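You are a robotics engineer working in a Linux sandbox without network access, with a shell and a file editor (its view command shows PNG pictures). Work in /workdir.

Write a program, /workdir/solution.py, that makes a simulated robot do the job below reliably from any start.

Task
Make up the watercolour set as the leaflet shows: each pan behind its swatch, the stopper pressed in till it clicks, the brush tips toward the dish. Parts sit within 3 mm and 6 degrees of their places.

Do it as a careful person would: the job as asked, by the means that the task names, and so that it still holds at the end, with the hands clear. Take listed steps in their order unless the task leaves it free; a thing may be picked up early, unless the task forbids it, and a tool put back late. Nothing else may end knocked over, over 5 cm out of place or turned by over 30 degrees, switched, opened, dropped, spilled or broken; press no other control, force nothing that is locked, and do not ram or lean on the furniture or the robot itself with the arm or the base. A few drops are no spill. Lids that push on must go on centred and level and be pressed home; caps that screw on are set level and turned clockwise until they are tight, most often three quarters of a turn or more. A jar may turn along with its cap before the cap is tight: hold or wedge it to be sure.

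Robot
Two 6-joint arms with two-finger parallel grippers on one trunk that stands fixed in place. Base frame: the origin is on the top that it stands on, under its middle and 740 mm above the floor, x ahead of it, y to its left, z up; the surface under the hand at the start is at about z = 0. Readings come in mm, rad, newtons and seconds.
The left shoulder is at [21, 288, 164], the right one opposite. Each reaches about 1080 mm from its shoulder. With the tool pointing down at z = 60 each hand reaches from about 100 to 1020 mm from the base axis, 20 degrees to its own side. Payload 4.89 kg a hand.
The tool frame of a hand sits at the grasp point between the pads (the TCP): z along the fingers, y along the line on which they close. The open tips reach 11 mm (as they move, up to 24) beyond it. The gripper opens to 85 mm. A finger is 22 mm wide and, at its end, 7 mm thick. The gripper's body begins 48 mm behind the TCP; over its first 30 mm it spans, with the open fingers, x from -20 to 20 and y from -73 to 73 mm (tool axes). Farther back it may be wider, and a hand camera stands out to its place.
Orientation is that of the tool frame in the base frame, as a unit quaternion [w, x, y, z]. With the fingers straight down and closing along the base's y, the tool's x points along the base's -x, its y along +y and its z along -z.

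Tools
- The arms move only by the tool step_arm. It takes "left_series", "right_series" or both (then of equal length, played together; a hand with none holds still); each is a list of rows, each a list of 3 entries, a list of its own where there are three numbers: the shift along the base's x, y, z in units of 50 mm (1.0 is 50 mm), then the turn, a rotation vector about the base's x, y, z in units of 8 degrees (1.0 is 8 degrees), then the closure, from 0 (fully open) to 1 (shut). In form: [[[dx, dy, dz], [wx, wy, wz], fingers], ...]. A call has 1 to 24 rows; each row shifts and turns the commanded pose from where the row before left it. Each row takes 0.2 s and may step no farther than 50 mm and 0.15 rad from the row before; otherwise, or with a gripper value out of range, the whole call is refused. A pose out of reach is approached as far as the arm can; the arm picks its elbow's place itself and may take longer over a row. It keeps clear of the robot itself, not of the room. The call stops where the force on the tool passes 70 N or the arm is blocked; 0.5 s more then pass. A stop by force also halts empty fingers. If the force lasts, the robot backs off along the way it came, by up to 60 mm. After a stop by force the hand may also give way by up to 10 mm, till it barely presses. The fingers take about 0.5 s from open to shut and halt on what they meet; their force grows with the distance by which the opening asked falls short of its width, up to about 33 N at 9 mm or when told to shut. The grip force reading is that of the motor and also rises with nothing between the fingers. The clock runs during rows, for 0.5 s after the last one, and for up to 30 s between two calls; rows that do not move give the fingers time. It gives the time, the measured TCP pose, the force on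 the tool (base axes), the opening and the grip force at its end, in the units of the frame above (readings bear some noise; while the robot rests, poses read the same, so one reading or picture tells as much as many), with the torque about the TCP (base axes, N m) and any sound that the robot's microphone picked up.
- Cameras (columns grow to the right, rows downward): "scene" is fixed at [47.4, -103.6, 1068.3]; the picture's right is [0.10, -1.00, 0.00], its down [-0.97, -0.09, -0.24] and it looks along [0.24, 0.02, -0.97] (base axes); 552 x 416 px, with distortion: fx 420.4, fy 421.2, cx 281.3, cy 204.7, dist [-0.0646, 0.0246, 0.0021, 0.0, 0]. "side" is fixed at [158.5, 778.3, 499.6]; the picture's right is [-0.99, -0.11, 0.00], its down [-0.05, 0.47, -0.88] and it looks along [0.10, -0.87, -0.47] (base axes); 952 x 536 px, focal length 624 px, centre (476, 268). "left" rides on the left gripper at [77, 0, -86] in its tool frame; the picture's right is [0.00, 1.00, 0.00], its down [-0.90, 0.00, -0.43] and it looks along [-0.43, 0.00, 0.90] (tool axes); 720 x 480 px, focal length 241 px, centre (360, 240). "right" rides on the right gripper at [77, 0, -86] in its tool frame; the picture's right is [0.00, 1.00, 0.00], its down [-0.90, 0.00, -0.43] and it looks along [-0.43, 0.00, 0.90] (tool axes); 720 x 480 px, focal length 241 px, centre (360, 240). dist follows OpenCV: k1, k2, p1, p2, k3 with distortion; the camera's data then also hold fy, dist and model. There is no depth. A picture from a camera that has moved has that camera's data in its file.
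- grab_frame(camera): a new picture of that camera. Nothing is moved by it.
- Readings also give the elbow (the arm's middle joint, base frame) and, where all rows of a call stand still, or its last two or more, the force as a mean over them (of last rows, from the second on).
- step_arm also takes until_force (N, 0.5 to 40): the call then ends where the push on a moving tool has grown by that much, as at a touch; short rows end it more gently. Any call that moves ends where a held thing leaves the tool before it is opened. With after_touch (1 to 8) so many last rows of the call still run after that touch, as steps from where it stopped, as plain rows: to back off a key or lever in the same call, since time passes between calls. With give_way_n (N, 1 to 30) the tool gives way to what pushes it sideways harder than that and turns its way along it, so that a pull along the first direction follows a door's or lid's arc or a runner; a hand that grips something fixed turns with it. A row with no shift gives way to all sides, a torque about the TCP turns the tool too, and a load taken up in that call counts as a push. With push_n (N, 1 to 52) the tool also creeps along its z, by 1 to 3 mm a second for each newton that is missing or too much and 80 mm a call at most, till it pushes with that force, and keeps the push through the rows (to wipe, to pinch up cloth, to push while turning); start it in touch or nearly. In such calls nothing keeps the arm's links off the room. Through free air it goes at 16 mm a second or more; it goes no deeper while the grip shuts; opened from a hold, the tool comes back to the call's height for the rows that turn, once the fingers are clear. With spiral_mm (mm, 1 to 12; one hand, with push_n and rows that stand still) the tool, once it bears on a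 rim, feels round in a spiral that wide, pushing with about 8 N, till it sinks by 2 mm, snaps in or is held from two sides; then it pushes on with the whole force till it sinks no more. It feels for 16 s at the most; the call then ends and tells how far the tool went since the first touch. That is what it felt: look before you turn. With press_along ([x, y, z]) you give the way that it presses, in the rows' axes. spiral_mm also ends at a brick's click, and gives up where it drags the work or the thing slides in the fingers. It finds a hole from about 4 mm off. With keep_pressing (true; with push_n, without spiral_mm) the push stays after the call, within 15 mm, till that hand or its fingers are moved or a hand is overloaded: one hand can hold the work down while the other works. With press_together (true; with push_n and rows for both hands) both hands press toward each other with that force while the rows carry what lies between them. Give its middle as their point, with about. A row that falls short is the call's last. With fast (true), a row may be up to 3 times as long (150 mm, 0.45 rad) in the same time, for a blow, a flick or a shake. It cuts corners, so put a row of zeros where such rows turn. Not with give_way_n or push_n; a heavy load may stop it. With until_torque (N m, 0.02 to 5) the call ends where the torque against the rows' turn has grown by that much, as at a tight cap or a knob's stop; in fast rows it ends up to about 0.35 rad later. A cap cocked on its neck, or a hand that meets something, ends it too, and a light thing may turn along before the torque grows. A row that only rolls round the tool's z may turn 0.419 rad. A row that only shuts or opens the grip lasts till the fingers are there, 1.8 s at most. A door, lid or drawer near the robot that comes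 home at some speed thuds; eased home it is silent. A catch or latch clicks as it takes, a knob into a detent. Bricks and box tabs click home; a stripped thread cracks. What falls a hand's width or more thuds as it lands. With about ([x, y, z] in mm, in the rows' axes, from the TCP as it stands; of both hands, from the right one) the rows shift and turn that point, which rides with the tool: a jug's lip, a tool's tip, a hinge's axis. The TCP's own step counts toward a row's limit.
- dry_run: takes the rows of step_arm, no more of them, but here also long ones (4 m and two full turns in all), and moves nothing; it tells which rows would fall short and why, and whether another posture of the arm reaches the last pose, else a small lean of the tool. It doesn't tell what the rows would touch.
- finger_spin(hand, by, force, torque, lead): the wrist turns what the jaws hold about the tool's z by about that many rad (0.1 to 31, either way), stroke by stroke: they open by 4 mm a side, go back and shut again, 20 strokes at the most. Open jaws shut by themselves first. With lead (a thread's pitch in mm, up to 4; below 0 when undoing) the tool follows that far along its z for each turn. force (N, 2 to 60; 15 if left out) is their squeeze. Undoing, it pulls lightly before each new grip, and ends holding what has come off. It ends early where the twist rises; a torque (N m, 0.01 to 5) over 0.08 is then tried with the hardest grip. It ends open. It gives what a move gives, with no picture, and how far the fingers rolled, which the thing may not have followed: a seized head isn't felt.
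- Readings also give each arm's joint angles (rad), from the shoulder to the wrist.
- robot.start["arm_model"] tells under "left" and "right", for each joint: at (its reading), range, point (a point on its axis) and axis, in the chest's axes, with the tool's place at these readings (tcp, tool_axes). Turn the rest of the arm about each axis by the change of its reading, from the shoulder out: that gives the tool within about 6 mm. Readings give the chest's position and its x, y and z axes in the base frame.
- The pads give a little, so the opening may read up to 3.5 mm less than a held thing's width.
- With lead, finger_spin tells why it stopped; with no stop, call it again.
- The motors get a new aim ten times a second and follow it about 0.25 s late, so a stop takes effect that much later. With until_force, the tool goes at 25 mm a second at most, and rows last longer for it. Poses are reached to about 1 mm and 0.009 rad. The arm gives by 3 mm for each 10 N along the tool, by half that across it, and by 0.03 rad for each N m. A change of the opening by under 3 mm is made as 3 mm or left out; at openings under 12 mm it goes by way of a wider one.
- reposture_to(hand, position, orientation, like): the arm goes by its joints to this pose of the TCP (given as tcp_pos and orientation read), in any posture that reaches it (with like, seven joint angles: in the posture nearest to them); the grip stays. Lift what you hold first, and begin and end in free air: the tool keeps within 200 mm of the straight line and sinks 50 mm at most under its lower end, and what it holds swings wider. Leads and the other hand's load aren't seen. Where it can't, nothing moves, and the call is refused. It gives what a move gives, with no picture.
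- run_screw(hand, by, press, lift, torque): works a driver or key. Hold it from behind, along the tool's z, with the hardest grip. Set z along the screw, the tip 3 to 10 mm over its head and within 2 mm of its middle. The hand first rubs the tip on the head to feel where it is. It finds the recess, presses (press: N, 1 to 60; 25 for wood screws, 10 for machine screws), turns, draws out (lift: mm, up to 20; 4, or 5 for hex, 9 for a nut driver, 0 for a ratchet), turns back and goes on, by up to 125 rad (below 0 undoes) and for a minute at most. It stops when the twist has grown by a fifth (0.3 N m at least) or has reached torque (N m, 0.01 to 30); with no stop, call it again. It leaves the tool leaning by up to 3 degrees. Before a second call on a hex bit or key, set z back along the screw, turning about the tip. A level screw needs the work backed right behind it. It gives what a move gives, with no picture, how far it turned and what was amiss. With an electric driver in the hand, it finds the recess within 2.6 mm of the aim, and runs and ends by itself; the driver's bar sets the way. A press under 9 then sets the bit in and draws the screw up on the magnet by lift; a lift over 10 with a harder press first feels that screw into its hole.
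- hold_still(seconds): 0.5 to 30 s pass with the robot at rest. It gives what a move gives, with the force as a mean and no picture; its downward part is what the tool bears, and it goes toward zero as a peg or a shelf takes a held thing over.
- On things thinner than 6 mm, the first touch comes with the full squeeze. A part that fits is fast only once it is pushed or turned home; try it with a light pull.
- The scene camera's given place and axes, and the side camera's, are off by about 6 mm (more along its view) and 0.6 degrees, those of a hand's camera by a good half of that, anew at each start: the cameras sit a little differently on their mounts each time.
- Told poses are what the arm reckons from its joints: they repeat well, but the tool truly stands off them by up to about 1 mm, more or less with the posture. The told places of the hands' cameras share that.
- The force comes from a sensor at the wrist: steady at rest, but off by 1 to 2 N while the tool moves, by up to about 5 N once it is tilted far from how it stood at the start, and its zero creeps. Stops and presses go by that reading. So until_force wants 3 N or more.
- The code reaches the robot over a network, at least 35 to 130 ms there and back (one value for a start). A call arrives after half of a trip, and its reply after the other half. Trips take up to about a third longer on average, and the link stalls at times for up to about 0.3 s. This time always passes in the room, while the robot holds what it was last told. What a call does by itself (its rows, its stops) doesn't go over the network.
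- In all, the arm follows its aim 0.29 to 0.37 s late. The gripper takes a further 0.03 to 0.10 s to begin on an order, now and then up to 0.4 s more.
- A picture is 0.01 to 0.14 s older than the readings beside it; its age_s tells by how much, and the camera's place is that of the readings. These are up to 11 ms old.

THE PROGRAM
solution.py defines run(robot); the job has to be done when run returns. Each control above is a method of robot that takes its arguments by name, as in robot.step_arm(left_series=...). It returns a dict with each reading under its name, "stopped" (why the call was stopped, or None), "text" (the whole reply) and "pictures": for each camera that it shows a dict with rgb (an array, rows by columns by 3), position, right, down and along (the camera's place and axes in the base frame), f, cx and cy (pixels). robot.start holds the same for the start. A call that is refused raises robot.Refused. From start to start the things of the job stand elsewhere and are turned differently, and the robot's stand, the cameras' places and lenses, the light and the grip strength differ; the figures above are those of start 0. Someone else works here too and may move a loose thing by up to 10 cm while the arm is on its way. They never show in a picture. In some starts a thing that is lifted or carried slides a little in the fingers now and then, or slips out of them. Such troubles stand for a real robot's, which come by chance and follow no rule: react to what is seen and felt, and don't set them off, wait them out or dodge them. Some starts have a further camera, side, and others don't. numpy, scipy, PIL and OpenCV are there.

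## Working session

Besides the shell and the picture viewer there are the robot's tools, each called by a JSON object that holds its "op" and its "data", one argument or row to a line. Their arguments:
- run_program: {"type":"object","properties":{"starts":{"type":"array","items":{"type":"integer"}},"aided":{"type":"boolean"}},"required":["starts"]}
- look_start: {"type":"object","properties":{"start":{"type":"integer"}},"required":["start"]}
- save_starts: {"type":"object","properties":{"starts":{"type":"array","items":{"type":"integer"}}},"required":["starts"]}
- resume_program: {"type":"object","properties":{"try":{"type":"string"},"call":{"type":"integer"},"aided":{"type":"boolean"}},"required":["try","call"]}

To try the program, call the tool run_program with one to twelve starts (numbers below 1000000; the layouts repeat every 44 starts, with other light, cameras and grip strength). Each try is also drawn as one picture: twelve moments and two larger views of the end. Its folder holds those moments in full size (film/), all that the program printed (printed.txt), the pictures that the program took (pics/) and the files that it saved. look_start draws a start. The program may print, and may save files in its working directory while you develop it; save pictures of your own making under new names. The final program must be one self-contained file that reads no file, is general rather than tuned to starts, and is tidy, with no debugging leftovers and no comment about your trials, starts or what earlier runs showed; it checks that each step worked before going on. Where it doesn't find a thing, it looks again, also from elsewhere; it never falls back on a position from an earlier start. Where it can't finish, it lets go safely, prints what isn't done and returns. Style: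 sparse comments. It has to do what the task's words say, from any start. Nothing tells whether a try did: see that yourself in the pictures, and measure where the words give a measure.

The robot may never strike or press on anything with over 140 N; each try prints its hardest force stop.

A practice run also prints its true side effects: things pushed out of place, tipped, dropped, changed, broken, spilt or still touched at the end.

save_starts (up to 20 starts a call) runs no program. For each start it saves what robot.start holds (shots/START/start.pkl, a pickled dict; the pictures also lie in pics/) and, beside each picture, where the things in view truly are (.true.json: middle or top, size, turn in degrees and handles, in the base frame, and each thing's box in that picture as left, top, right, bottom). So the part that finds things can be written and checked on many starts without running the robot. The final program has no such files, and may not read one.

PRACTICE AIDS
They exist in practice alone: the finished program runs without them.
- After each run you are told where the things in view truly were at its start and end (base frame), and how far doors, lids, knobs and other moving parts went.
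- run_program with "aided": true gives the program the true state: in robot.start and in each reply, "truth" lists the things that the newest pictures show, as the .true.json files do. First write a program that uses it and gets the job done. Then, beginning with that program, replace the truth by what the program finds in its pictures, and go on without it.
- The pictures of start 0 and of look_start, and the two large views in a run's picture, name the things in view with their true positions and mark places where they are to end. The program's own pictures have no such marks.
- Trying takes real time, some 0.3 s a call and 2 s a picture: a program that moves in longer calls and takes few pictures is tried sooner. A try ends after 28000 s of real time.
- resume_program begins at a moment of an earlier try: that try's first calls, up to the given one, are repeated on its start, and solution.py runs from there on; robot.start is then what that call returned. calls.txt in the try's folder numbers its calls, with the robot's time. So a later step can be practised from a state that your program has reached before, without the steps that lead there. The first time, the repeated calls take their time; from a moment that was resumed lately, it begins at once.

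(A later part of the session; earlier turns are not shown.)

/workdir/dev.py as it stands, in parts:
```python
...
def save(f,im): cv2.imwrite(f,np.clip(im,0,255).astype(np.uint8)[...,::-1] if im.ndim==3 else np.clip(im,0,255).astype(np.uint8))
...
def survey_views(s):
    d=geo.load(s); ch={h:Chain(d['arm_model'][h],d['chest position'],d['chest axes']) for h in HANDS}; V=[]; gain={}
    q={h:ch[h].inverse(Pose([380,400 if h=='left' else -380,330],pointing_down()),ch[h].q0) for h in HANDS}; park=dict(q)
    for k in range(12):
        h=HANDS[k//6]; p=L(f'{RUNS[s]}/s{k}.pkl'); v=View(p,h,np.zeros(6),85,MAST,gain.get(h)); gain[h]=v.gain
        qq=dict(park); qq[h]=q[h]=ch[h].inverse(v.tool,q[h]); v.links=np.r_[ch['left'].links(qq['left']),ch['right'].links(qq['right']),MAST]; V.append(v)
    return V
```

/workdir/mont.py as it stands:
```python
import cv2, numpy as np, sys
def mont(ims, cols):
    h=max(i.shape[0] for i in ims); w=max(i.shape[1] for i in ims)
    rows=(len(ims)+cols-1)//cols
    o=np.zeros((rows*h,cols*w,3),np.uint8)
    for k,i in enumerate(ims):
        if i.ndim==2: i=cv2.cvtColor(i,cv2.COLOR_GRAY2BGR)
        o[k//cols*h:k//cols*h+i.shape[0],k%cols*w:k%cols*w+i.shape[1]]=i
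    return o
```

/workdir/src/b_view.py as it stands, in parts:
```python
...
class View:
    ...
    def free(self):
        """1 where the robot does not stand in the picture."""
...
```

View /workdir/v/m.png

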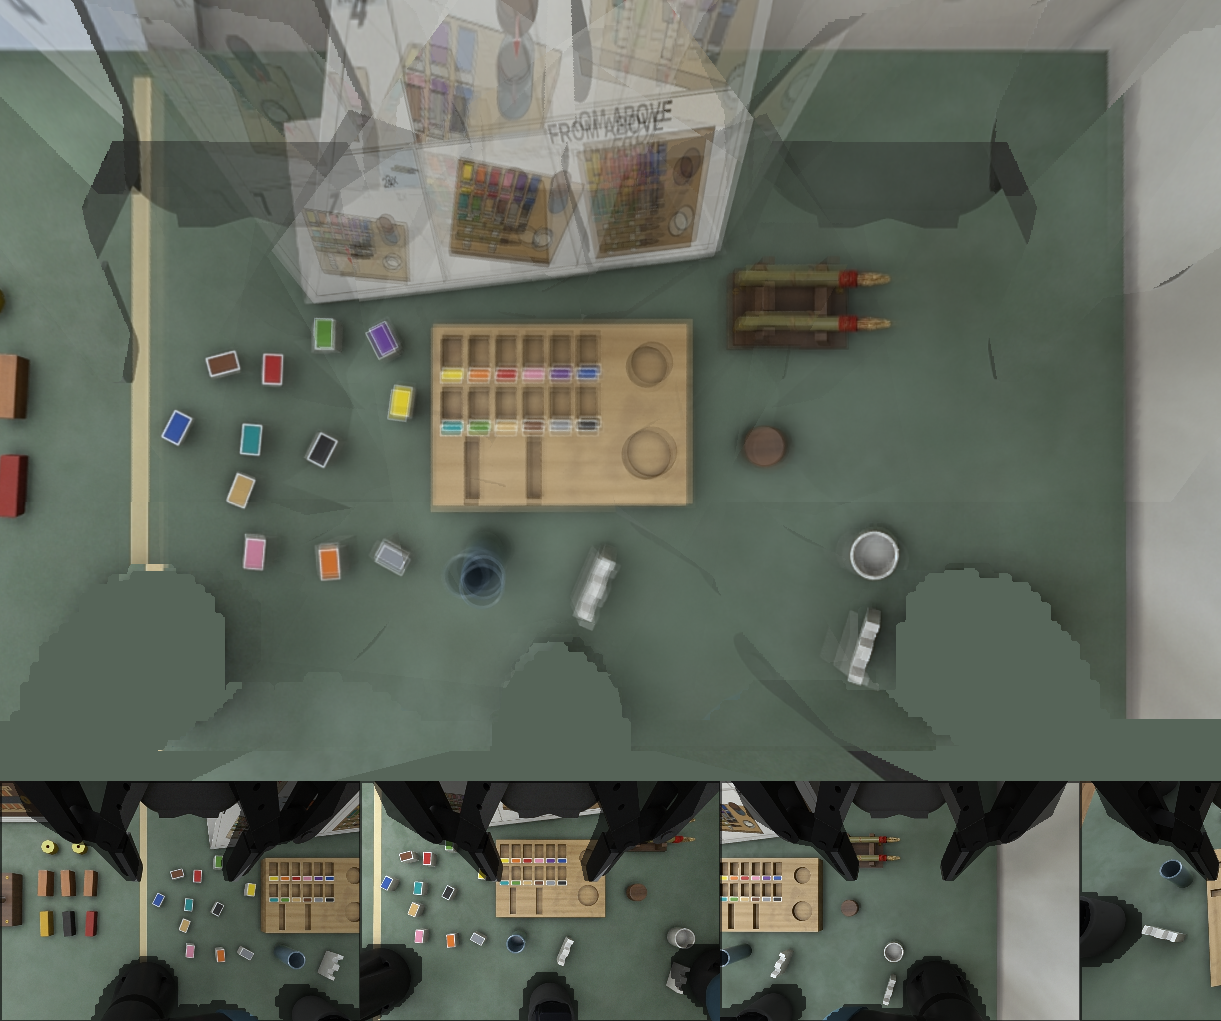

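```bash
cd /workdir && ls && cat src/a_base.py src/b_view.py
```

```text
ba0.pkl
dev.py
exp1.py
exp2.py
exp3.py
exp3b.py
explib.py
geo.py
mont.py
off.py
old_view.py
pics
runs
shots
show.py
solution.py
src
start0
t_ba.py
t_col.py
t_dim.py
t_leaf.py
t_mask.py
t_mast.py
v
"""Make up the watercolour set in the order of its leaflet.

Lengths are in mm and angles in rad, in the robot's base frame. The tray and each part have a frame of
their own, with its origin under the middle; parts are gripped across their y axis.
"""
import itertools
import math
from dataclasses import dataclass, field

import cv2
import numpy as np
from scipy.optimize import linear_sum_assignment
from scipy.spatial.transform import Rotation

PI = math.pi
UP = np.array([0.0, 0.0, 1.0])
HANDS = ('left', 'right')

# The tray: x runs from the yellow swatch toward the pot, y from the brushes toward the back row.
TRAY_SIZE = (256, 182, 18)
TRAY_TOP, FLOOR = 18.0, 12.0
WELLS = [(-107.9 + 27 * i, y) for y in (63.9, 11.9) for i in range(6)]
SWATCH_OFFSET = -22.75
SLOTS = [(-87.8, -52.9), (-25.9, -52.9)]
POT_RECESS, DISH_RECESS = (88.0, 48.0), (88.0, -40.0)
NOTCHES = [(-35.0, -38.0), (-35.0, -68.0)]
NOTCH_FLOOR, STAND_FLOOR = FLOOR + 18, 18.0
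LEAFLET_WIDTH, LEAFLET_HEIGHT, LEAFLET_SLOPE = 418, 268, math.radians(59)

CAMERA_AT = np.array([77.0, 0.0, -86.0])
CAMERA_TILT = math.radians(25.5)


def rot(v):
    return cv2.Rodrigues(np.asarray(v, float))[0]


def rotvec(R):
    return Rotation.from_matrix(R).as_rotvec()


def rz(a):
    return rot([0, 0, a])


def norm(v):
    return np.linalg.norm(v, axis=-1)


def unit(v):
    v = np.asarray(v, float)
    return v / np.maximum(norm(v), 1e-9)[..., None]


def wrap(a, period=2 * PI):
    return (a + period / 2) % period - period / 2


def corners(xs, ys, zs):
    return np.array(list(itertools.product(xs, ys, zs)), float)


@dataclass
class Pose:
    p: np.ndarray
    R: np.ndarray = field(default_factory=lambda: np.eye(3))

    def __post_init__(self):
        self.p = np.array(self.p, float)

    def __call__(self, points):
        return np.asarray(points, float) @ self.R.T + self.p

    def __matmul__(self, other):
        return Pose(self(other.p), self.R @ other.R)

    def inv(self):
        return Pose(-self.p @ self.R, self.R.T)

    def shifted(self, d):
        return Pose(self.p + d, self.R)

    def at_height(self, z):
        return Pose([self.p[0], self.p[1], z], self.R)

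    @property
    def yaw(self):
        return math.atan2(self.R[1, 0] - self.R[0, 1], self.R[0, 0] + self.R[1, 1])

    @property
    def tilt(self):
        return math.acos(min(1.0, max(-1.0, self.R[2, 2])))


def flat(x, y, z=0.0, yaw=0.0):
    return Pose([x, y, z], rz(yaw))


def pointing_down(yaw=0.0, lean=0.0):
    """Tool axes. At yaw 0 the camera is on the robot's side; a lean above 0 lowers it."""
    return rz(yaw) @ rot([0, -lean, 0]) @ np.diag([-1.0, 1.0, -1.0])


def tip_reach(opening):
    """How far the finger tips stand beyond the TCP."""
    return math.sqrt(57.15 ** 2 - (opening / 2 - 5) ** 2) - 32.1


TABLE_COLOUR = np.array([0.86, 1.0, 0.88], np.float32)


def hand_outline(opening):
    """Convex pieces, in the tool frame, that cover the gripper as its own camera sees it."""
    t, h = tip_reach(opening) - 4, opening / 2
    pieces = [corners((-20, 20), (-34, 34), (-66, -84))]
    for s in (1, -1):
        end = corners((-11, 11), (s * h, s * (h + 7)), (t,))
        root = corners((-11, 11), (s * h, s * (h + 14)), (t - 38,))
        knuckle = corners((-18, 18), (s * (h + 1), s * (h + 17)), (t - 46,))
        elbow = corners((-14, 14), (s * (h + 20), s * (h + 31)), (t - 58,))
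        foot = corners((-18, 18), (s * 8, s * (40 + 0.35 * h)), (-75,))
        pieces += [np.r_[end, root], np.r_[root, knuckle], np.r_[knuckle, elbow, foot]]
    return pieces


class View:
    """A hand camera's picture, in colours that make the table's green 1 and white neutral."""

    def __init__(self, picture, hand, mount, opening, links, gain=None):
        rgb = np.asarray(picture['rgb'], np.float32)
        self.hand, self.opening, self.links = hand, opening, links
        self.size = np.array(rgb.shape[1::-1])
        self.f = np.array([picture['f'], picture.get('fy', picture['f'])], float)
        self.c = np.array([picture['cx'], picture['cy']], float)
        if np.any(picture.get('dist', 0)):
            K = np.array([[self.f[0], 0, self.c[0]], [0, self.f[1], self.c[1]], [0, 0, 1]])
            rgb = cv2.undistort(rgb, K, np.asarray(picture['dist'], float))
        axes = np.array([picture['right'], picture['down'], picture['along']], float)
        self.told = Pose(picture['position'], Rotation.from_matrix(axes.T).as_matrix())
        c, s = math.cos(CAMERA_TILT), math.sin(CAMERA_TILT)
        self.tool = self.told @ Pose(CAMERA_AT, np.array([[0, -c, -s], [1, 0, 0], [0, -s, c]])).inv()
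        self.gain = self.table_gain(rgb, gain)
        self.img = np.maximum(rgb, 4) * self.gain
        self.set_mount(mount)

    @staticmethod
    def table_gain(rgb, earlier):
        px = cv2.blur(rgb, (5, 5))[::4, ::4].reshape(-1, 3) + 1
        px = px[px[:, 1] > 35]
        if earlier is None:
            green = px[px[:, 1] ** 2 > 1.2 * px[:, 0] * px[:, 2]]
            green = green[green[:, 0] < 1.08 * green[:, 1]]
            return TABLE_COLOUR / np.median(green if len(green) > 200 else px, 0)
        n = px * earlier / TABLE_COLOUR
        green = n[(np.abs(np.log(n[:, ::2] / n[:, 1:2])) < 0.06).all(1), 1]
        return earlier / np.float32(np.median(green)) if len(green) > 1500 else earlier

    def set_mount(self, mount):
        self.camera = self.told @ Pose(mount[:3], rot(mount[3:]))
        self.C = self.camera.p
        self._free = None

    def local(self, points):
        return (np.asarray(points, float) - self.C) @ self.camera.R

    def project(self, points):
        q = self.local(points)
        return q[..., :2] / np.maximum(q[..., 2:], 1e-2) * self.f + self.c

    def ray(self, uv):
        q = (np.asarray(uv, float) - self.c) / self.f
        return unit(np.concatenate([q, np.ones_like(q[..., :1])], -1) @ self.camera.R.T)

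    def sample(self, uv, img=None):
        img = self.img if img is None else img
        uv = np.clip(uv, -9, 9999).astype(np.float32)
        out = cv2.remap(img, uv.reshape(-1, uv.shape[-2] if uv.ndim > 2 else 1, 2), None, cv2.INTER_LINEAR,
                        borderMode=cv2.BORDER_REPLICATE)
        return out.reshape(uv.shape[:-1] + img.shape[2:])

    def cover(self, mask, points, margin=0):
        if self.local(points)[:, 2].min() > 5:
            hull = cv2.convexHull(np.clip(self.project(points), -4000, 4000).round().astype(np.int32))
            cv2.fillConvexPoly(mask, hull, 0)
            if margin:
                cv2.polylines(mask, [hull], True, 0, 2 * margin)

    @property
    def free(self):
        """1 where the robot does not stand in the picture."""
        if self._free is None:
            w, h = self.size
            rays = self.ray(np.stack(np.meshgrid(np.arange(4, w, 8), np.arange(4, h, 8)), -1))
            to = self.links[:, :3] - self.C
            limit = np.sqrt(np.maximum(norm(to) ** 2 - (self.links[:, 3] + 6) ** 2, 1))
            clear = (rays @ to.T < limit).all(-1).astype(np.float32)
            mask = (cv2.resize(clear, (int(w), int(h))) > 0.9).astype(np.float32)
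            for piece in hand_outline(self.opening):
                self.cover(mask, self.tool(piece), 2)
            mask[:3] = mask[-3:] = mask[:, :3] = mask[:, -3:] = 0
            self._free = mask
        return self._free

    def hide(self, points):
        self.cover(self.free, points, 2)


class TopView:
    """Pictures fused on a level plane, with the colour measures that tell the parts apart."""

    def __init__(self, views, window, z, res):
        x0, y0, x1, y1 = window
        self.origin, self.res, self.z = np.array([x0, y0], float), res, z
        size = (int((x1 - x0) / res) + 1, int((y1 - y0) / res) + 1)
        total, weight = np.zeros(size[::-1] + (3,), np.float32), np.zeros(size[::-1], np.float32)
        xs, ys = (x0 + res * np.arange(size[0]))[None], (y0 + res * np.arange(size[1]))[:, None]
        for v in views:
            K = np.array([[v.f[0], 0, v.c[0]], [0, v.f[1], v.c[1]], [0, 0, 1]])
            plane = v.camera.R.T @ np.c_[[res, 0, 0], [0, res, 0], np.array([x0, y0, z]) - v.C]
            depth = plane[2, 0] * (xs - x0) / res + plane[2, 1] * (ys - y0) / res + plane[2, 2]
            flags = cv2.WARP_INVERSE_MAP | cv2.INTER_LINEAR
            far = ((xs - v.C[0]) ** 2 + (ys - v.C[1]) ** 2 + (z - v.C[2]) ** 2) / 300 ** 2
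            w = (cv2.warpPerspective(v.free, K @ plane, size, flags=flags) > 0.99) * (depth > 5) / far ** 3
            w = w.astype(np.float32)
            total += cv2.warpPerspective(v.img, K @ plane, size, flags=flags) * w[..., None]
            weight += w
        self.seen = (weight > 2e-3).astype(np.float32)
        self.rgb = np.where(self.seen[..., None] > 0, total / np.maximum(weight, 1e-9)[..., None], TABLE_COLOUR)
        r, g, b = cv2.split(np.log(self.rgb))
        self.white = np.minimum(np.minimum(r, g), b)
        self.light, self.red, self.blue = g, r - g, b - g

    def like(self, red, blue, width):
        return np.exp(-0.5 * ((self.red - red) ** 2 + (self.blue - blue) ** 2) / width ** 2)

    @property
    def table(self):
        return self.like(*np.log(TABLE_COLOUR[::2]), 0.07) * self.seen

    def ring(self, img, inner, outer):
        n = int(outer / self.res) + 1
        r = np.hypot(*np.mgrid[-n:n + 1, -n:n + 1]) * self.res
        kernel = (np.clip((outer - r) / self.res + 0.5, 0, 1) * np.clip((r - inner) / self.res + 0.5, 0, 1))
        return cv2.filter2D(img, -1, (kernel / kernel.sum()).astype(np.float32))

    def sweep(self, score, maps, yaws):
        """The best of score(box) over the yaws; box(i, x, y, w, h) is map i's mean over a turned box."""
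        h, w = self.seen.shape
        best, best_yaw = np.full((h, w), -9, np.float32), np.zeros((h, w), np.float32)
        for yaw in yaws:
            c, s = abs(math.cos(yaw)), abs(math.sin(yaw))
            size = (int(w * c + h * s) + 2, int(w * s + h * c) + 2)
            M = cv2.getRotationMatrix2D((w / 2, h / 2), math.degrees(yaw), 1)
            M[:, 2] += (size[0] - w) / 2, (size[1] - h) / 2
            turned = [cv2.warpAffine(m, M, size) for m in maps]
            means = {}

            def box(i, x, y, bw, bh):
                if (i, bw, bh) not in means:
                    means[i, bw, bh] = cv2.blur(turned[i], tuple(int(d / self.res) // 2 * 2 + 1 for d in (bw, bh)))
                shift = np.array([[1, 0, -x / self.res], [0, 1, -y / self.res]])
                return cv2.warpAffine(means[i, bw, bh], shift, size)

            found = cv2.warpAffine(score(box), M, (w, h), flags=cv2.WARP_INVERSE_MAP | cv2.INTER_LINEAR)
            best_yaw[found > best] = yaw
            np.maximum(best, found, out=best)
        return best, best_yaw

    def peaks(self, score, yaw, least, apart, count):
        score, found = score.copy(), []
        for _ in range(count):
            _, top, _, at = cv2.minMaxLoc(score)
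            if top < least:
                break
            found.append((top, *(self.origin + self.res * np.array(at)), 0.0 if yaw is None else float(yaw[at[::-1]])))
            cv2.circle(score, at, int(apart / self.res), -9, -1)
        return found
```

```bash
cd /workdir && cat src/c_kin.py src/d_edges.py dev.py geo.py
```

```text
MAST = np.array([(0, 0, 0, 56), (0, 0, 35, 55)] + [(x, 0, 90, 30) for x in range(-100, 51, 25)]
                + [(-0.38 * h, 0, 100 + h, 28) for h in range(20, 800, 30)], float)


class Chain:
    """One arm's joints, from the model that the robot gives."""

    def __init__(self, model, chest, chest_axes):
        keep = [i for i, a in enumerate(model['axis']) if np.linalg.norm(a) > 0.5]
        B = np.asarray(chest_axes, float)
        self.keep = keep
        self.q0 = np.asarray(model['at'], float)[keep]
        self.range = np.asarray(model['range'], float)[keep]
        self.point = np.asarray(model['point'], float)[keep] @ B + chest
        self.axis = unit(np.asarray(model['axis'], float)[keep] @ B)
        self.tcp = np.asarray(model['tcp'], float) @ B + chest
        self.tool = Rotation.from_matrix((np.asarray(model['tool_axes'], float) @ B).T).as_matrix()

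    def forward(self, q):
        R, t = np.eye(3), np.zeros(3)
        points, axes = np.empty((6, 3)), np.empty((6, 3))
        for i in range(6):
            points[i], axes[i] = R @ self.point[i] + t, R @ self.axis[i]
            R = R @ rot(self.axis[i] * (q[i] - self.q0[i]))
            t = points[i] - R @ self.point[i]
        return Pose(R @ self.tcp + t, R @ self.tool), points, axes

    def links(self, q):
        """Spheres (x, y, z, radius) that cover the arm from its foot to the flange."""
        _, points, axes = self.forward(q)
        foot, shoulder, elbow, wrist1, wrist2, flange = points
        out = unit(shoulder - foot)
        across = unit(wrist2 - wrist1)
        knee = wrist2 + (flange - wrist2) @ axes[4] * axes[4]
        rods = [(foot * [1, 1, 0.05], foot * [1, 1, 0.3], 74, 2), (foot * [1, 1, 0.55], foot + [0, 0, 15], 62, 3),
                (foot, shoulder + 12 * out, 62, 4), (shoulder, elbow + 131 * out, 52, 10),
                (elbow + 143 * out, elbow, 62, 4), (elbow, wrist1, 42, 11), (wrist1 - 14 * across, wrist2, 43, 5),
                (wrist2 + 14 * unit(wrist2 - knee), knee, 43, 4), (knee + 14 * unit(knee - flange), flange, 43, 4)]
        return np.concatenate([np.c_[np.linspace(a, b, n), np.full(n, r)] for a, b, r, n in rods])

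    def inverse(self, pose, q):
        q = np.array(q, float)
        for _ in range(25):
            tool, points, axes = self.forward(q)
            err = np.r_[pose.p - tool.p, 200 * cv2.Rodrigues(pose.R @ tool.R.T)[0].ravel()]
            if np.abs(err).max() < 0.5:
                return q
            J = np.r_[np.cross(axes, tool.p - points).T, 200 * axes.T]
            dq = np.linalg.solve(J.T @ J + 20 * np.eye(6), J.T @ err)
            q += dq / max(1, np.abs(dq).max() / 0.4)
        return None


BLUE, LIGHT, WARM = (0.1, 0.2, 0.7), (0.35, 0.45, 0.2), (1.0, -0.9, 0.0)


def edge_line(a, b, out, rise, step=2.0):
    """Rows of point, direction, outward normal, and the colour mix that rises outward."""
    a, b = np.array(a, float), np.array(b, float)
    n = max(2, int(norm(b - a) / step) + 1)
    return np.c_[np.linspace(a, b, n), np.tile(np.r_[unit(b - a), out, rise], (n, 1))]


def edge_box(x, y, z, w, h, rise, step=2.0, trim=2.0):
    rows = []
    for s in (1, -1):
        ex, ey = x + s * w / 2, y + s * h / 2
        rows.append(edge_line((ex, y - h / 2 + trim, z), (ex, y + h / 2 - trim, z), (s, 0, 0), rise, step))
        rows.append(edge_line((x - w / 2 + trim, ey, z), (x + w / 2 - trim, ey, z), (0, s, 0), rise, step))
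    return np.concatenate(rows)


def edge_circle(x, y, z, r, rise, n=48):
    a = np.arange(n) * 2 * PI / n
    out = np.c_[np.cos(a), np.sin(a), np.zeros(n)]
    return np.c_[[x, y, z] + r * out, np.cross(UP, out), out, np.tile(rise, (n, 1))]


def minus(mix):
    return tuple(-np.array(mix))


def tray_outline():
    return edge_box(0, 0, TRAY_TOP, *TRAY_SIZE[:2], (-1, 0, 0), 6, 5)


def tray_edges():
    rows = [tray_outline()]
    for x, y in WELLS:
        rows.append(edge_box(x, y, TRAY_TOP, 21.1, 32.2, (0.6, 0.4, 0), 5, 4))
        rows.append(edge_box(x + 0.1, y + SWATCH_OFFSET, TRAY_TOP + 0.4, 19.0, 8.2, BLUE, 3, 2.5))
    rows += [edge_box(x, y, TRAY_TOP, 15.0, 62.9, (0.6, 0.4, 0), 4, 3) for x, y in SLOTS]
    rows.append(edge_circle(*POT_RECESS, TRAY_TOP, 20.7, (0.6, 0.4, 0), 32))
    rows.append(edge_circle(*DISH_RECESS, TRAY_TOP, 24.7, (0.6, 0.4, 0), 32))
    return np.concatenate(rows)


@dataclass
class Matches:
    view: View
    points: np.ndarray
    pixels: np.ndarray
    normals: np.ndarray
    sought: int

    def linearise(self, pose):
        """Misses in pixels, their slope by the points' places in the camera's frame, and those places."""
        q = self.view.local(pose(self.points))
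        miss = ((q[:, :2] / q[:, 2:] * self.view.f + self.view.c - self.pixels) * self.normals).sum(1)
        g = self.normals * self.view.f / q[:, 2:]
        return miss, np.c_[g, -(g * q[:, :2]).sum(1) / q[:, 2]], q


def match_edges(view, edges, pose, reach, least=0.05):
    """Looks for each edge point across its edge, up to reach pixels from where the pose puts it."""
    P = pose(edges[:, :3])
    uv = view.project(P)
    seen = (view.sample(uv, view.free) > 0.99) & (view.local(P)[:, 2] > 20)
    edges, P, uv = edges[seen], P[seen], uv[seen]
    if not len(P):
        return Matches(view, P, uv, uv, 0)
    along = unit(view.project(P + 0.1 * edges[:, 3:6] @ pose.R.T) - uv)
    across = along[:, ::-1] * [-1, 1]
    outward = ((view.project(P + 0.1 * edges[:, 6:9] @ pose.R.T) - uv) * across).sum(1)
    across *= np.where(outward < 0, -1, 1)[:, None]
    s = np.arange(-reach - 1, reach + 1.01, 0.5)
    line = uv[:, None] + s[None, :, None] * across[:, None]
    profile = sum(view.sample(line + k * along[:, None]) for k in (-1.2, 0, 1.2)) / 3
    profile = (profile * edges[:, None, 9:12]).sum(2)
    slope = profile[:, 2:] - profile[:, :-2]
    a, b, c = slope[:, :-2], slope[:, 1:-1], slope[:, 2:]
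    s = s[2:-2]
    strength = np.where((b >= a) & (b >= c), b, -1)
    i = (strength * (1 - 0.5 * (s / reach) ** 2)).argmax(1)
    a, b, c, strength = (m[np.arange(len(i)), i] for m in (a, b, c, strength))
    offset = s[i] + 0.25 * (a - c) / np.minimum(a - 2 * b + c, -1e-6)
    ok = strength > least
    return Matches(view, edges[ok, :3], (uv + offset[:, None] * across)[ok], across[ok], len(edges))


def robust(miss, scale):
    return 1 / (1 + (miss / scale) ** 2) ** 2


@dataclass
class Fit:
    pose: Pose
    support: float
    count: int
    spread: np.ndarray


def fit_pose(views, edges_of, start, leeway, reaches, axes=np.eye(3), pivot=(0, 0, 0), least=0.05):
    """Refines a pose on edges. leeway: how far it may well be off, in shifts and turns on the given axes."""
    pose, prior = start, np.diag(1 / np.asarray(leeway, float) ** 2)
    H, matches = prior, []
    for reach in reaches:
        matches = [match_edges(v, edges_of(v, pose), pose, reach, least) for v in views]
        for scale in (reach, max(0.8, reach / 2), max(0.8, reach / 4)):
            centre = pose(pivot)
            away = np.r_[(centre - start(pivot)) @ axes, rotvec(pose.R @ start.R.T) @ axes]
            H, b = prior.copy(), prior @ away
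            for m in matches:
                miss, g, _ = m.linearise(pose)
                g = g @ m.view.camera.R.T
                J = np.c_[g @ axes, np.cross(pose(m.points) - centre, g) @ axes]
                w = robust(miss, scale) / max(0.7, scale / 2) ** 2
                H += J.T @ (J * w[:, None])
                b += J.T @ (w * miss)
            step = -np.linalg.solve(H, b)
            turn = rot(axes @ step[3:])
            pose = Pose(centre + axes @ step[:3] + turn @ (pose.p - centre), turn @ pose.R)
    count = sum(int((np.abs(m.linearise(pose)[0]) < 0.9).sum()) for m in matches)
    sought = sum(m.sought for m in matches)
    return Fit(pose, count / max(sought, 1), count, np.sqrt(np.diag(np.linalg.inv(H))))


def calibrate(views, tray, mounts):
    """Finds how each camera truly sits on its hand, along with the tray's pose, from views of the tray."""
    outline, edges = tray_outline(), tray_edges()
    mounts = {h: m.copy() for h, m in mounts.items()}
    prior = np.r_[np.full(3, 1e-6), np.tile(1 / np.array([4, 4, 4, 0.007, 0.007, 0.007]) ** 2, 2)]
    for turn, reach in enumerate((14, 10, 6, 4, 3, 2, 2)):
        matches = [match_edges(v, outline if turn < 3 else edges, tray, reach) for v in views]
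        for scale in (reach, max(1, reach / 2), max(1, reach / 4)):
            H, b = np.diag(prior), prior * np.r_[0, 0, 0, mounts['left'], mounts['right']]
            for m in matches:
                miss, g, q = m.linearise(tray)
                world = g @ m.view.camera.R.T
                J = np.zeros((len(miss), 15))
                J[:, :3] = np.c_[world[:, :2], np.cross(tray(m.points) - tray.p, world)[:, 2]]
                k = 3 + 6 * HANDS.index(m.view.hand)
                J[:, k:k + 6] = -np.c_[g, np.cross(q, g)]
                w = robust(miss, scale) / 9
                H += J.T @ (J * w[:, None])
                b += J.T @ (w * miss)
            step = -np.linalg.solve(H, b)
            tray = flat(tray.p[0] + step[0], tray.p[1] + step[1], 0, tray.yaw + step[2])
            mounts = {h: mounts[h] + step[3 + 6 * i:9 + 6 * i] for i, h in enumerate(HANDS)}
            for v in views:
                v.set_mount(mounts[v.hand])
    return tray, mounts


import glob,pickle,sys,time
for f in sorted(glob.glob('/workdir/src/*.py')): exec(compile(open(f).read(),f,'exec'))
import geo
from mont import mont
np.set_printoptions(suppress=True,linewidth=200,precision=2)
def L(f): return pickle.load(open(f,'rb'))
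def save(f,im): cv2.imwrite(f,np.clip(im,0,255).astype(np.uint8)[...,::-1] if im.ndim==3 else np.clip(im,0,255).astype(np.uint8))
RUNS={0:'runs/005_start0'}; RUNS.update({s:f'runs/006_start{s}' for s in (1,5,9,11,14,15,19,20,25,30)})
def survey_views(s):
    d=geo.load(s); ch={h:Chain(d['arm_model'][h],d['chest position'],d['chest axes']) for h in HANDS}; V=[]; gain={}
    q={h:ch[h].inverse(Pose([380,400 if h=='left' else -380,330],pointing_down()),ch[h].q0) for h in HANDS}; park=dict(q)
    for k in range(12):
        h=HANDS[k//6]; p=L(f'{RUNS[s]}/s{k}.pkl'); v=View(p,h,np.zeros(6),85,MAST,gain.get(h)); gain[h]=v.gain
        qq=dict(park); qq[h]=q[h]=ch[h].inverse(v.tool,q[h]); v.links=np.r_[ch['left'].links(qq['left']),ch['right'].links(qq['right']),MAST]; V.append(v)
    return V
import numpy as np, pickle, json, glob, cv2
np.set_printoptions(suppress=True,linewidth=200,precision=2)
def load(s): return pickle.load(open(f'shots/{s}/start.pkl','rb'))
def truth(s):
    T={}
    for f in glob.glob(f'shots/{s}/pics/*.true.json'):
        for t in json.load(open(f))['things']: T[t['name']]=t
    return T
def ray(p,u,v):
    if 'dist' in p:
        K=np.array([[p['f'],0,p['cx']],[0,p.get('fy',p['f']),p['cy']],[0,0,1.]])
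        x,y=cv2.undistortPoints(np.array([[[u,v]]],float),K,np.array(p['dist'],float))[0,0]
    else: x,y=(u-p['cx'])/p['f'],(v-p['cy'])/p['f']
    d=np.array(p['right'])*x+np.array(p['down'])*y+np.array(p['along'])
    return np.array(p['position'],float),d/np.linalg.norm(d)
def tri(rs):
    A=0;b=0
    for o,d in rs:
        M=np.eye(3)-np.outer(d,d);A=A+M;b=b+M@o
    return np.linalg.solve(A,b)
def onz(p,u,v,z=0):
    o,d=ray(p,u,v); return o+d*(z-o[2])/d[2]
```

```bash
cd /workdir && cat explib.py exp3b.py mont.py; ls runs runs/006_start19 runs/004_start0 runs/003_start0
```

```text
import numpy as np, cv2, pickle, time
from scipy.spatial.transform import Rotation as Rot
np.set_printoptions(suppress=True,linewidth=200,precision=2)
DOWN=Rot.from_quat([0,1,0,0])
def ori(yaw=0,pitch=0):
    # pitch>0: fingers lean toward the tool's -x
    return Rot.from_euler('z',yaw,degrees=True)*Rot.from_euler('y',-pitch,degrees=True)*DOWN
class Bot:
    def __init__(s,robot):
        s.r=robot; s.st=robot.start; s.grip={'left':0.,'right':0.}; s.n=0; s.shots=[]
    def pose(s,h):
        q=s.st[h+'_orientation']; return np.array(s.st[h+'_tcp_pos'],float),Rot.from_quat([q[1],q[2],q[3],q[0]])
    def call(s,**k):
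        t=time.time(); s.st=s.r.step_arm(**k)
        if s.st['stopped']: print('STOP',s.st['stopped'])
        return s.st
    def move(s,h,p=None,R=None,g=None,step=40,hold=0,**k):
        p0,R0=s.pose(h)
        p=p0 if p is None else np.array(p,float); R=R0 if R is None else R
        if g is not None: s.grip[h]=g
        d=p-p0; w=(R*R0.inv()).as_rotvec()
        n=max(1,int(np.ceil(max(np.linalg.norm(d)/step,np.linalg.norm(w)/0.14))))
        rows=[[list(d/n/50),list(np.degrees(w)/n/8),s.grip[h]] for _ in range(n)]+[[[0,0,0],[0,0,0],s.grip[h]]]*hold
        for i in range(0,len(rows),24): s.call(**{h+'_series':rows[i:i+24]},**k)
        p1,R1=s.pose(h)
        if np.linalg.norm(p1-p)>2.5: print(h,'to',p,'err',p1-p,np.degrees((R1*R.inv()).as_rotvec()),'t',s.st['t'],'pics',list(s.st.get('pictures',{})),'F',s.st[h+'_contact_force'],'open',s.st[h+'_opening'],s.st[h+'_grip_force'])
        return s.st
    def cam_to(s,h,c,yaw=0,pitch=0,**k):
        R=ori(yaw,pitch); return s.move(h,np.array(c,float)-R.apply([77,0,-86]),R,**k)
    def shot(s,h,name):
        r=s.r.grab_frame(camera=h); p=dict(r['pictures'][h]); p['reading']={k:v for k,v in r.items() if k!='pictures'}
        pickle.dump(p,open(name+'.pkl','wb')); return p
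def run(robot):
    b=Bot(robot)
    import builtins
    for h in ('left','right'):
        p,R=b.pose(h); b.move(h,[p[0],p[1],max(p[2],330)])
    b.move('left',[380,400,330],ori()); b.move('right',[380,-380,330],ori())
    k=0
    for h,s in (('left',1),('right',-1)):
        for c,yaw,pitch in [([290,330,310],0,-25.5),([290,300,300],0,5),([290,60,300],0,5),([250,20,300],0,-25.5),([300,-70,230],60,-8),([300,70,230],-80,-8)]:
            b.cam_to(h,[c[0],c[1]*s,c[2]],yaw*s,pitch); b.shot(h,f's{k}'); k+=1
        b.move(h,[380,400*s,330],ori())
    b.cam_to('right',[300,-330,330],-90,10); b.shot('right','wall')
import cv2, numpy as np, sys
def mont(ims, cols):
    h=max(i.shape[0] for i in ims); w=max(i.shape[1] for i in ims)
    rows=(len(ims)+cols-1)//cols
    o=np.zeros((rows*h,cols*w,3),np.uint8)
    for k,i in enumerate(ims):
        if i.ndim==2: i=cv2.cvtColor(i,cv2.COLOR_GRAY2BGR)
        o[k//cols*h:k//cols*h+i.shape[0],k%cols*w:k%cols*w+i.shape[1]]=i
    return o
runs:
003_start0
004_start0
005_start0
006_start1
006_start11
006_start14
006_start15
006_start19
006_start20
006_start25
006_start30
006_start5
006_start9

runs/003_start0:
L0.pkl
R0.pkl
calls.txt
film
film.png
leaf0.pkl
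leaf1.pkl
leaf2.pkl
leaf3.pkl
leaf4.pkl
leaf5.pkl
leaf6.pkl
leaf7.pkl
leaf8.pkl
leaf9.pkl
pans0.pkl
pans1.pkl
parts0.pkl
parts1.pkl
parts2.pkl
parts3.pkl
parts4.pkl
pics
printed.txt
solution.py
tray0.pkl
tray1.pkl
tray2.pkl

runs/004_start0:
calls.txt
film
film.png
grip0.pkl
grip100.pkl
grip25.pkl
grip45.pkl
grip55.pkl
grip65.pkl
grip75.pkl
grip85.pkl
leaf0.pkl
leaf1.pkl
leaf2.pkl
leaf3.pkl
leaf4.pkl
leaf5.pkl
leaf6.pkl
leaf7.pkl
leaf8.pkl
leaf9.pkl
mast0.pkl
parts0.pkl
parts1.pkl
parts2.pkl
parts3.pkl
parts4.pkl
parts5.pkl
parts6.pkl
parts7.pkl
parts8.pkl
pics
printed.txt
solution.py
tray0.pkl
tray1.pkl
tray10.pkl
tray11.pkl
tray12.pkl
tray13.pkl
tray14.pkl
tray15.pkl
tray2.pkl
tray3.pkl
tray4.pkl
tray5.pkl
tray6.pkl
tray7.pkl
tray8.pkl
tray9.pkl

runs/006_start19:
calls.txt
film
film.png
pics
printed.txt
s0.pkl
s1.pkl
s10.pkl
s11.pkl
s2.pkl
s3.pkl
s4.pkl
s5.pkl
s6.pkl
s7.pkl
s8.pkl
s9.pkl
solution.py
wall.pkl
```

View /workdir/start0/pics/000_scene.png

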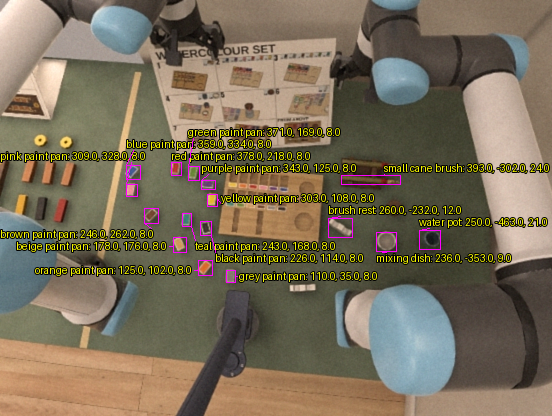

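```bash
cd /workdir && cat > t1.py <<'E'
exec(open('dev.py').read())
ims=[]
V=survey_views(19)
for k in (0,1,2,3,4,5):
    v=V[k]; im=v.img*130*(0.5+0.5*v.free[...,None]); ims.append(np.clip(im,0,255).astype(np.uint8))
save('v/a.png',mont(ims,2))
E
python t1.py
```

```text
(no output)
```

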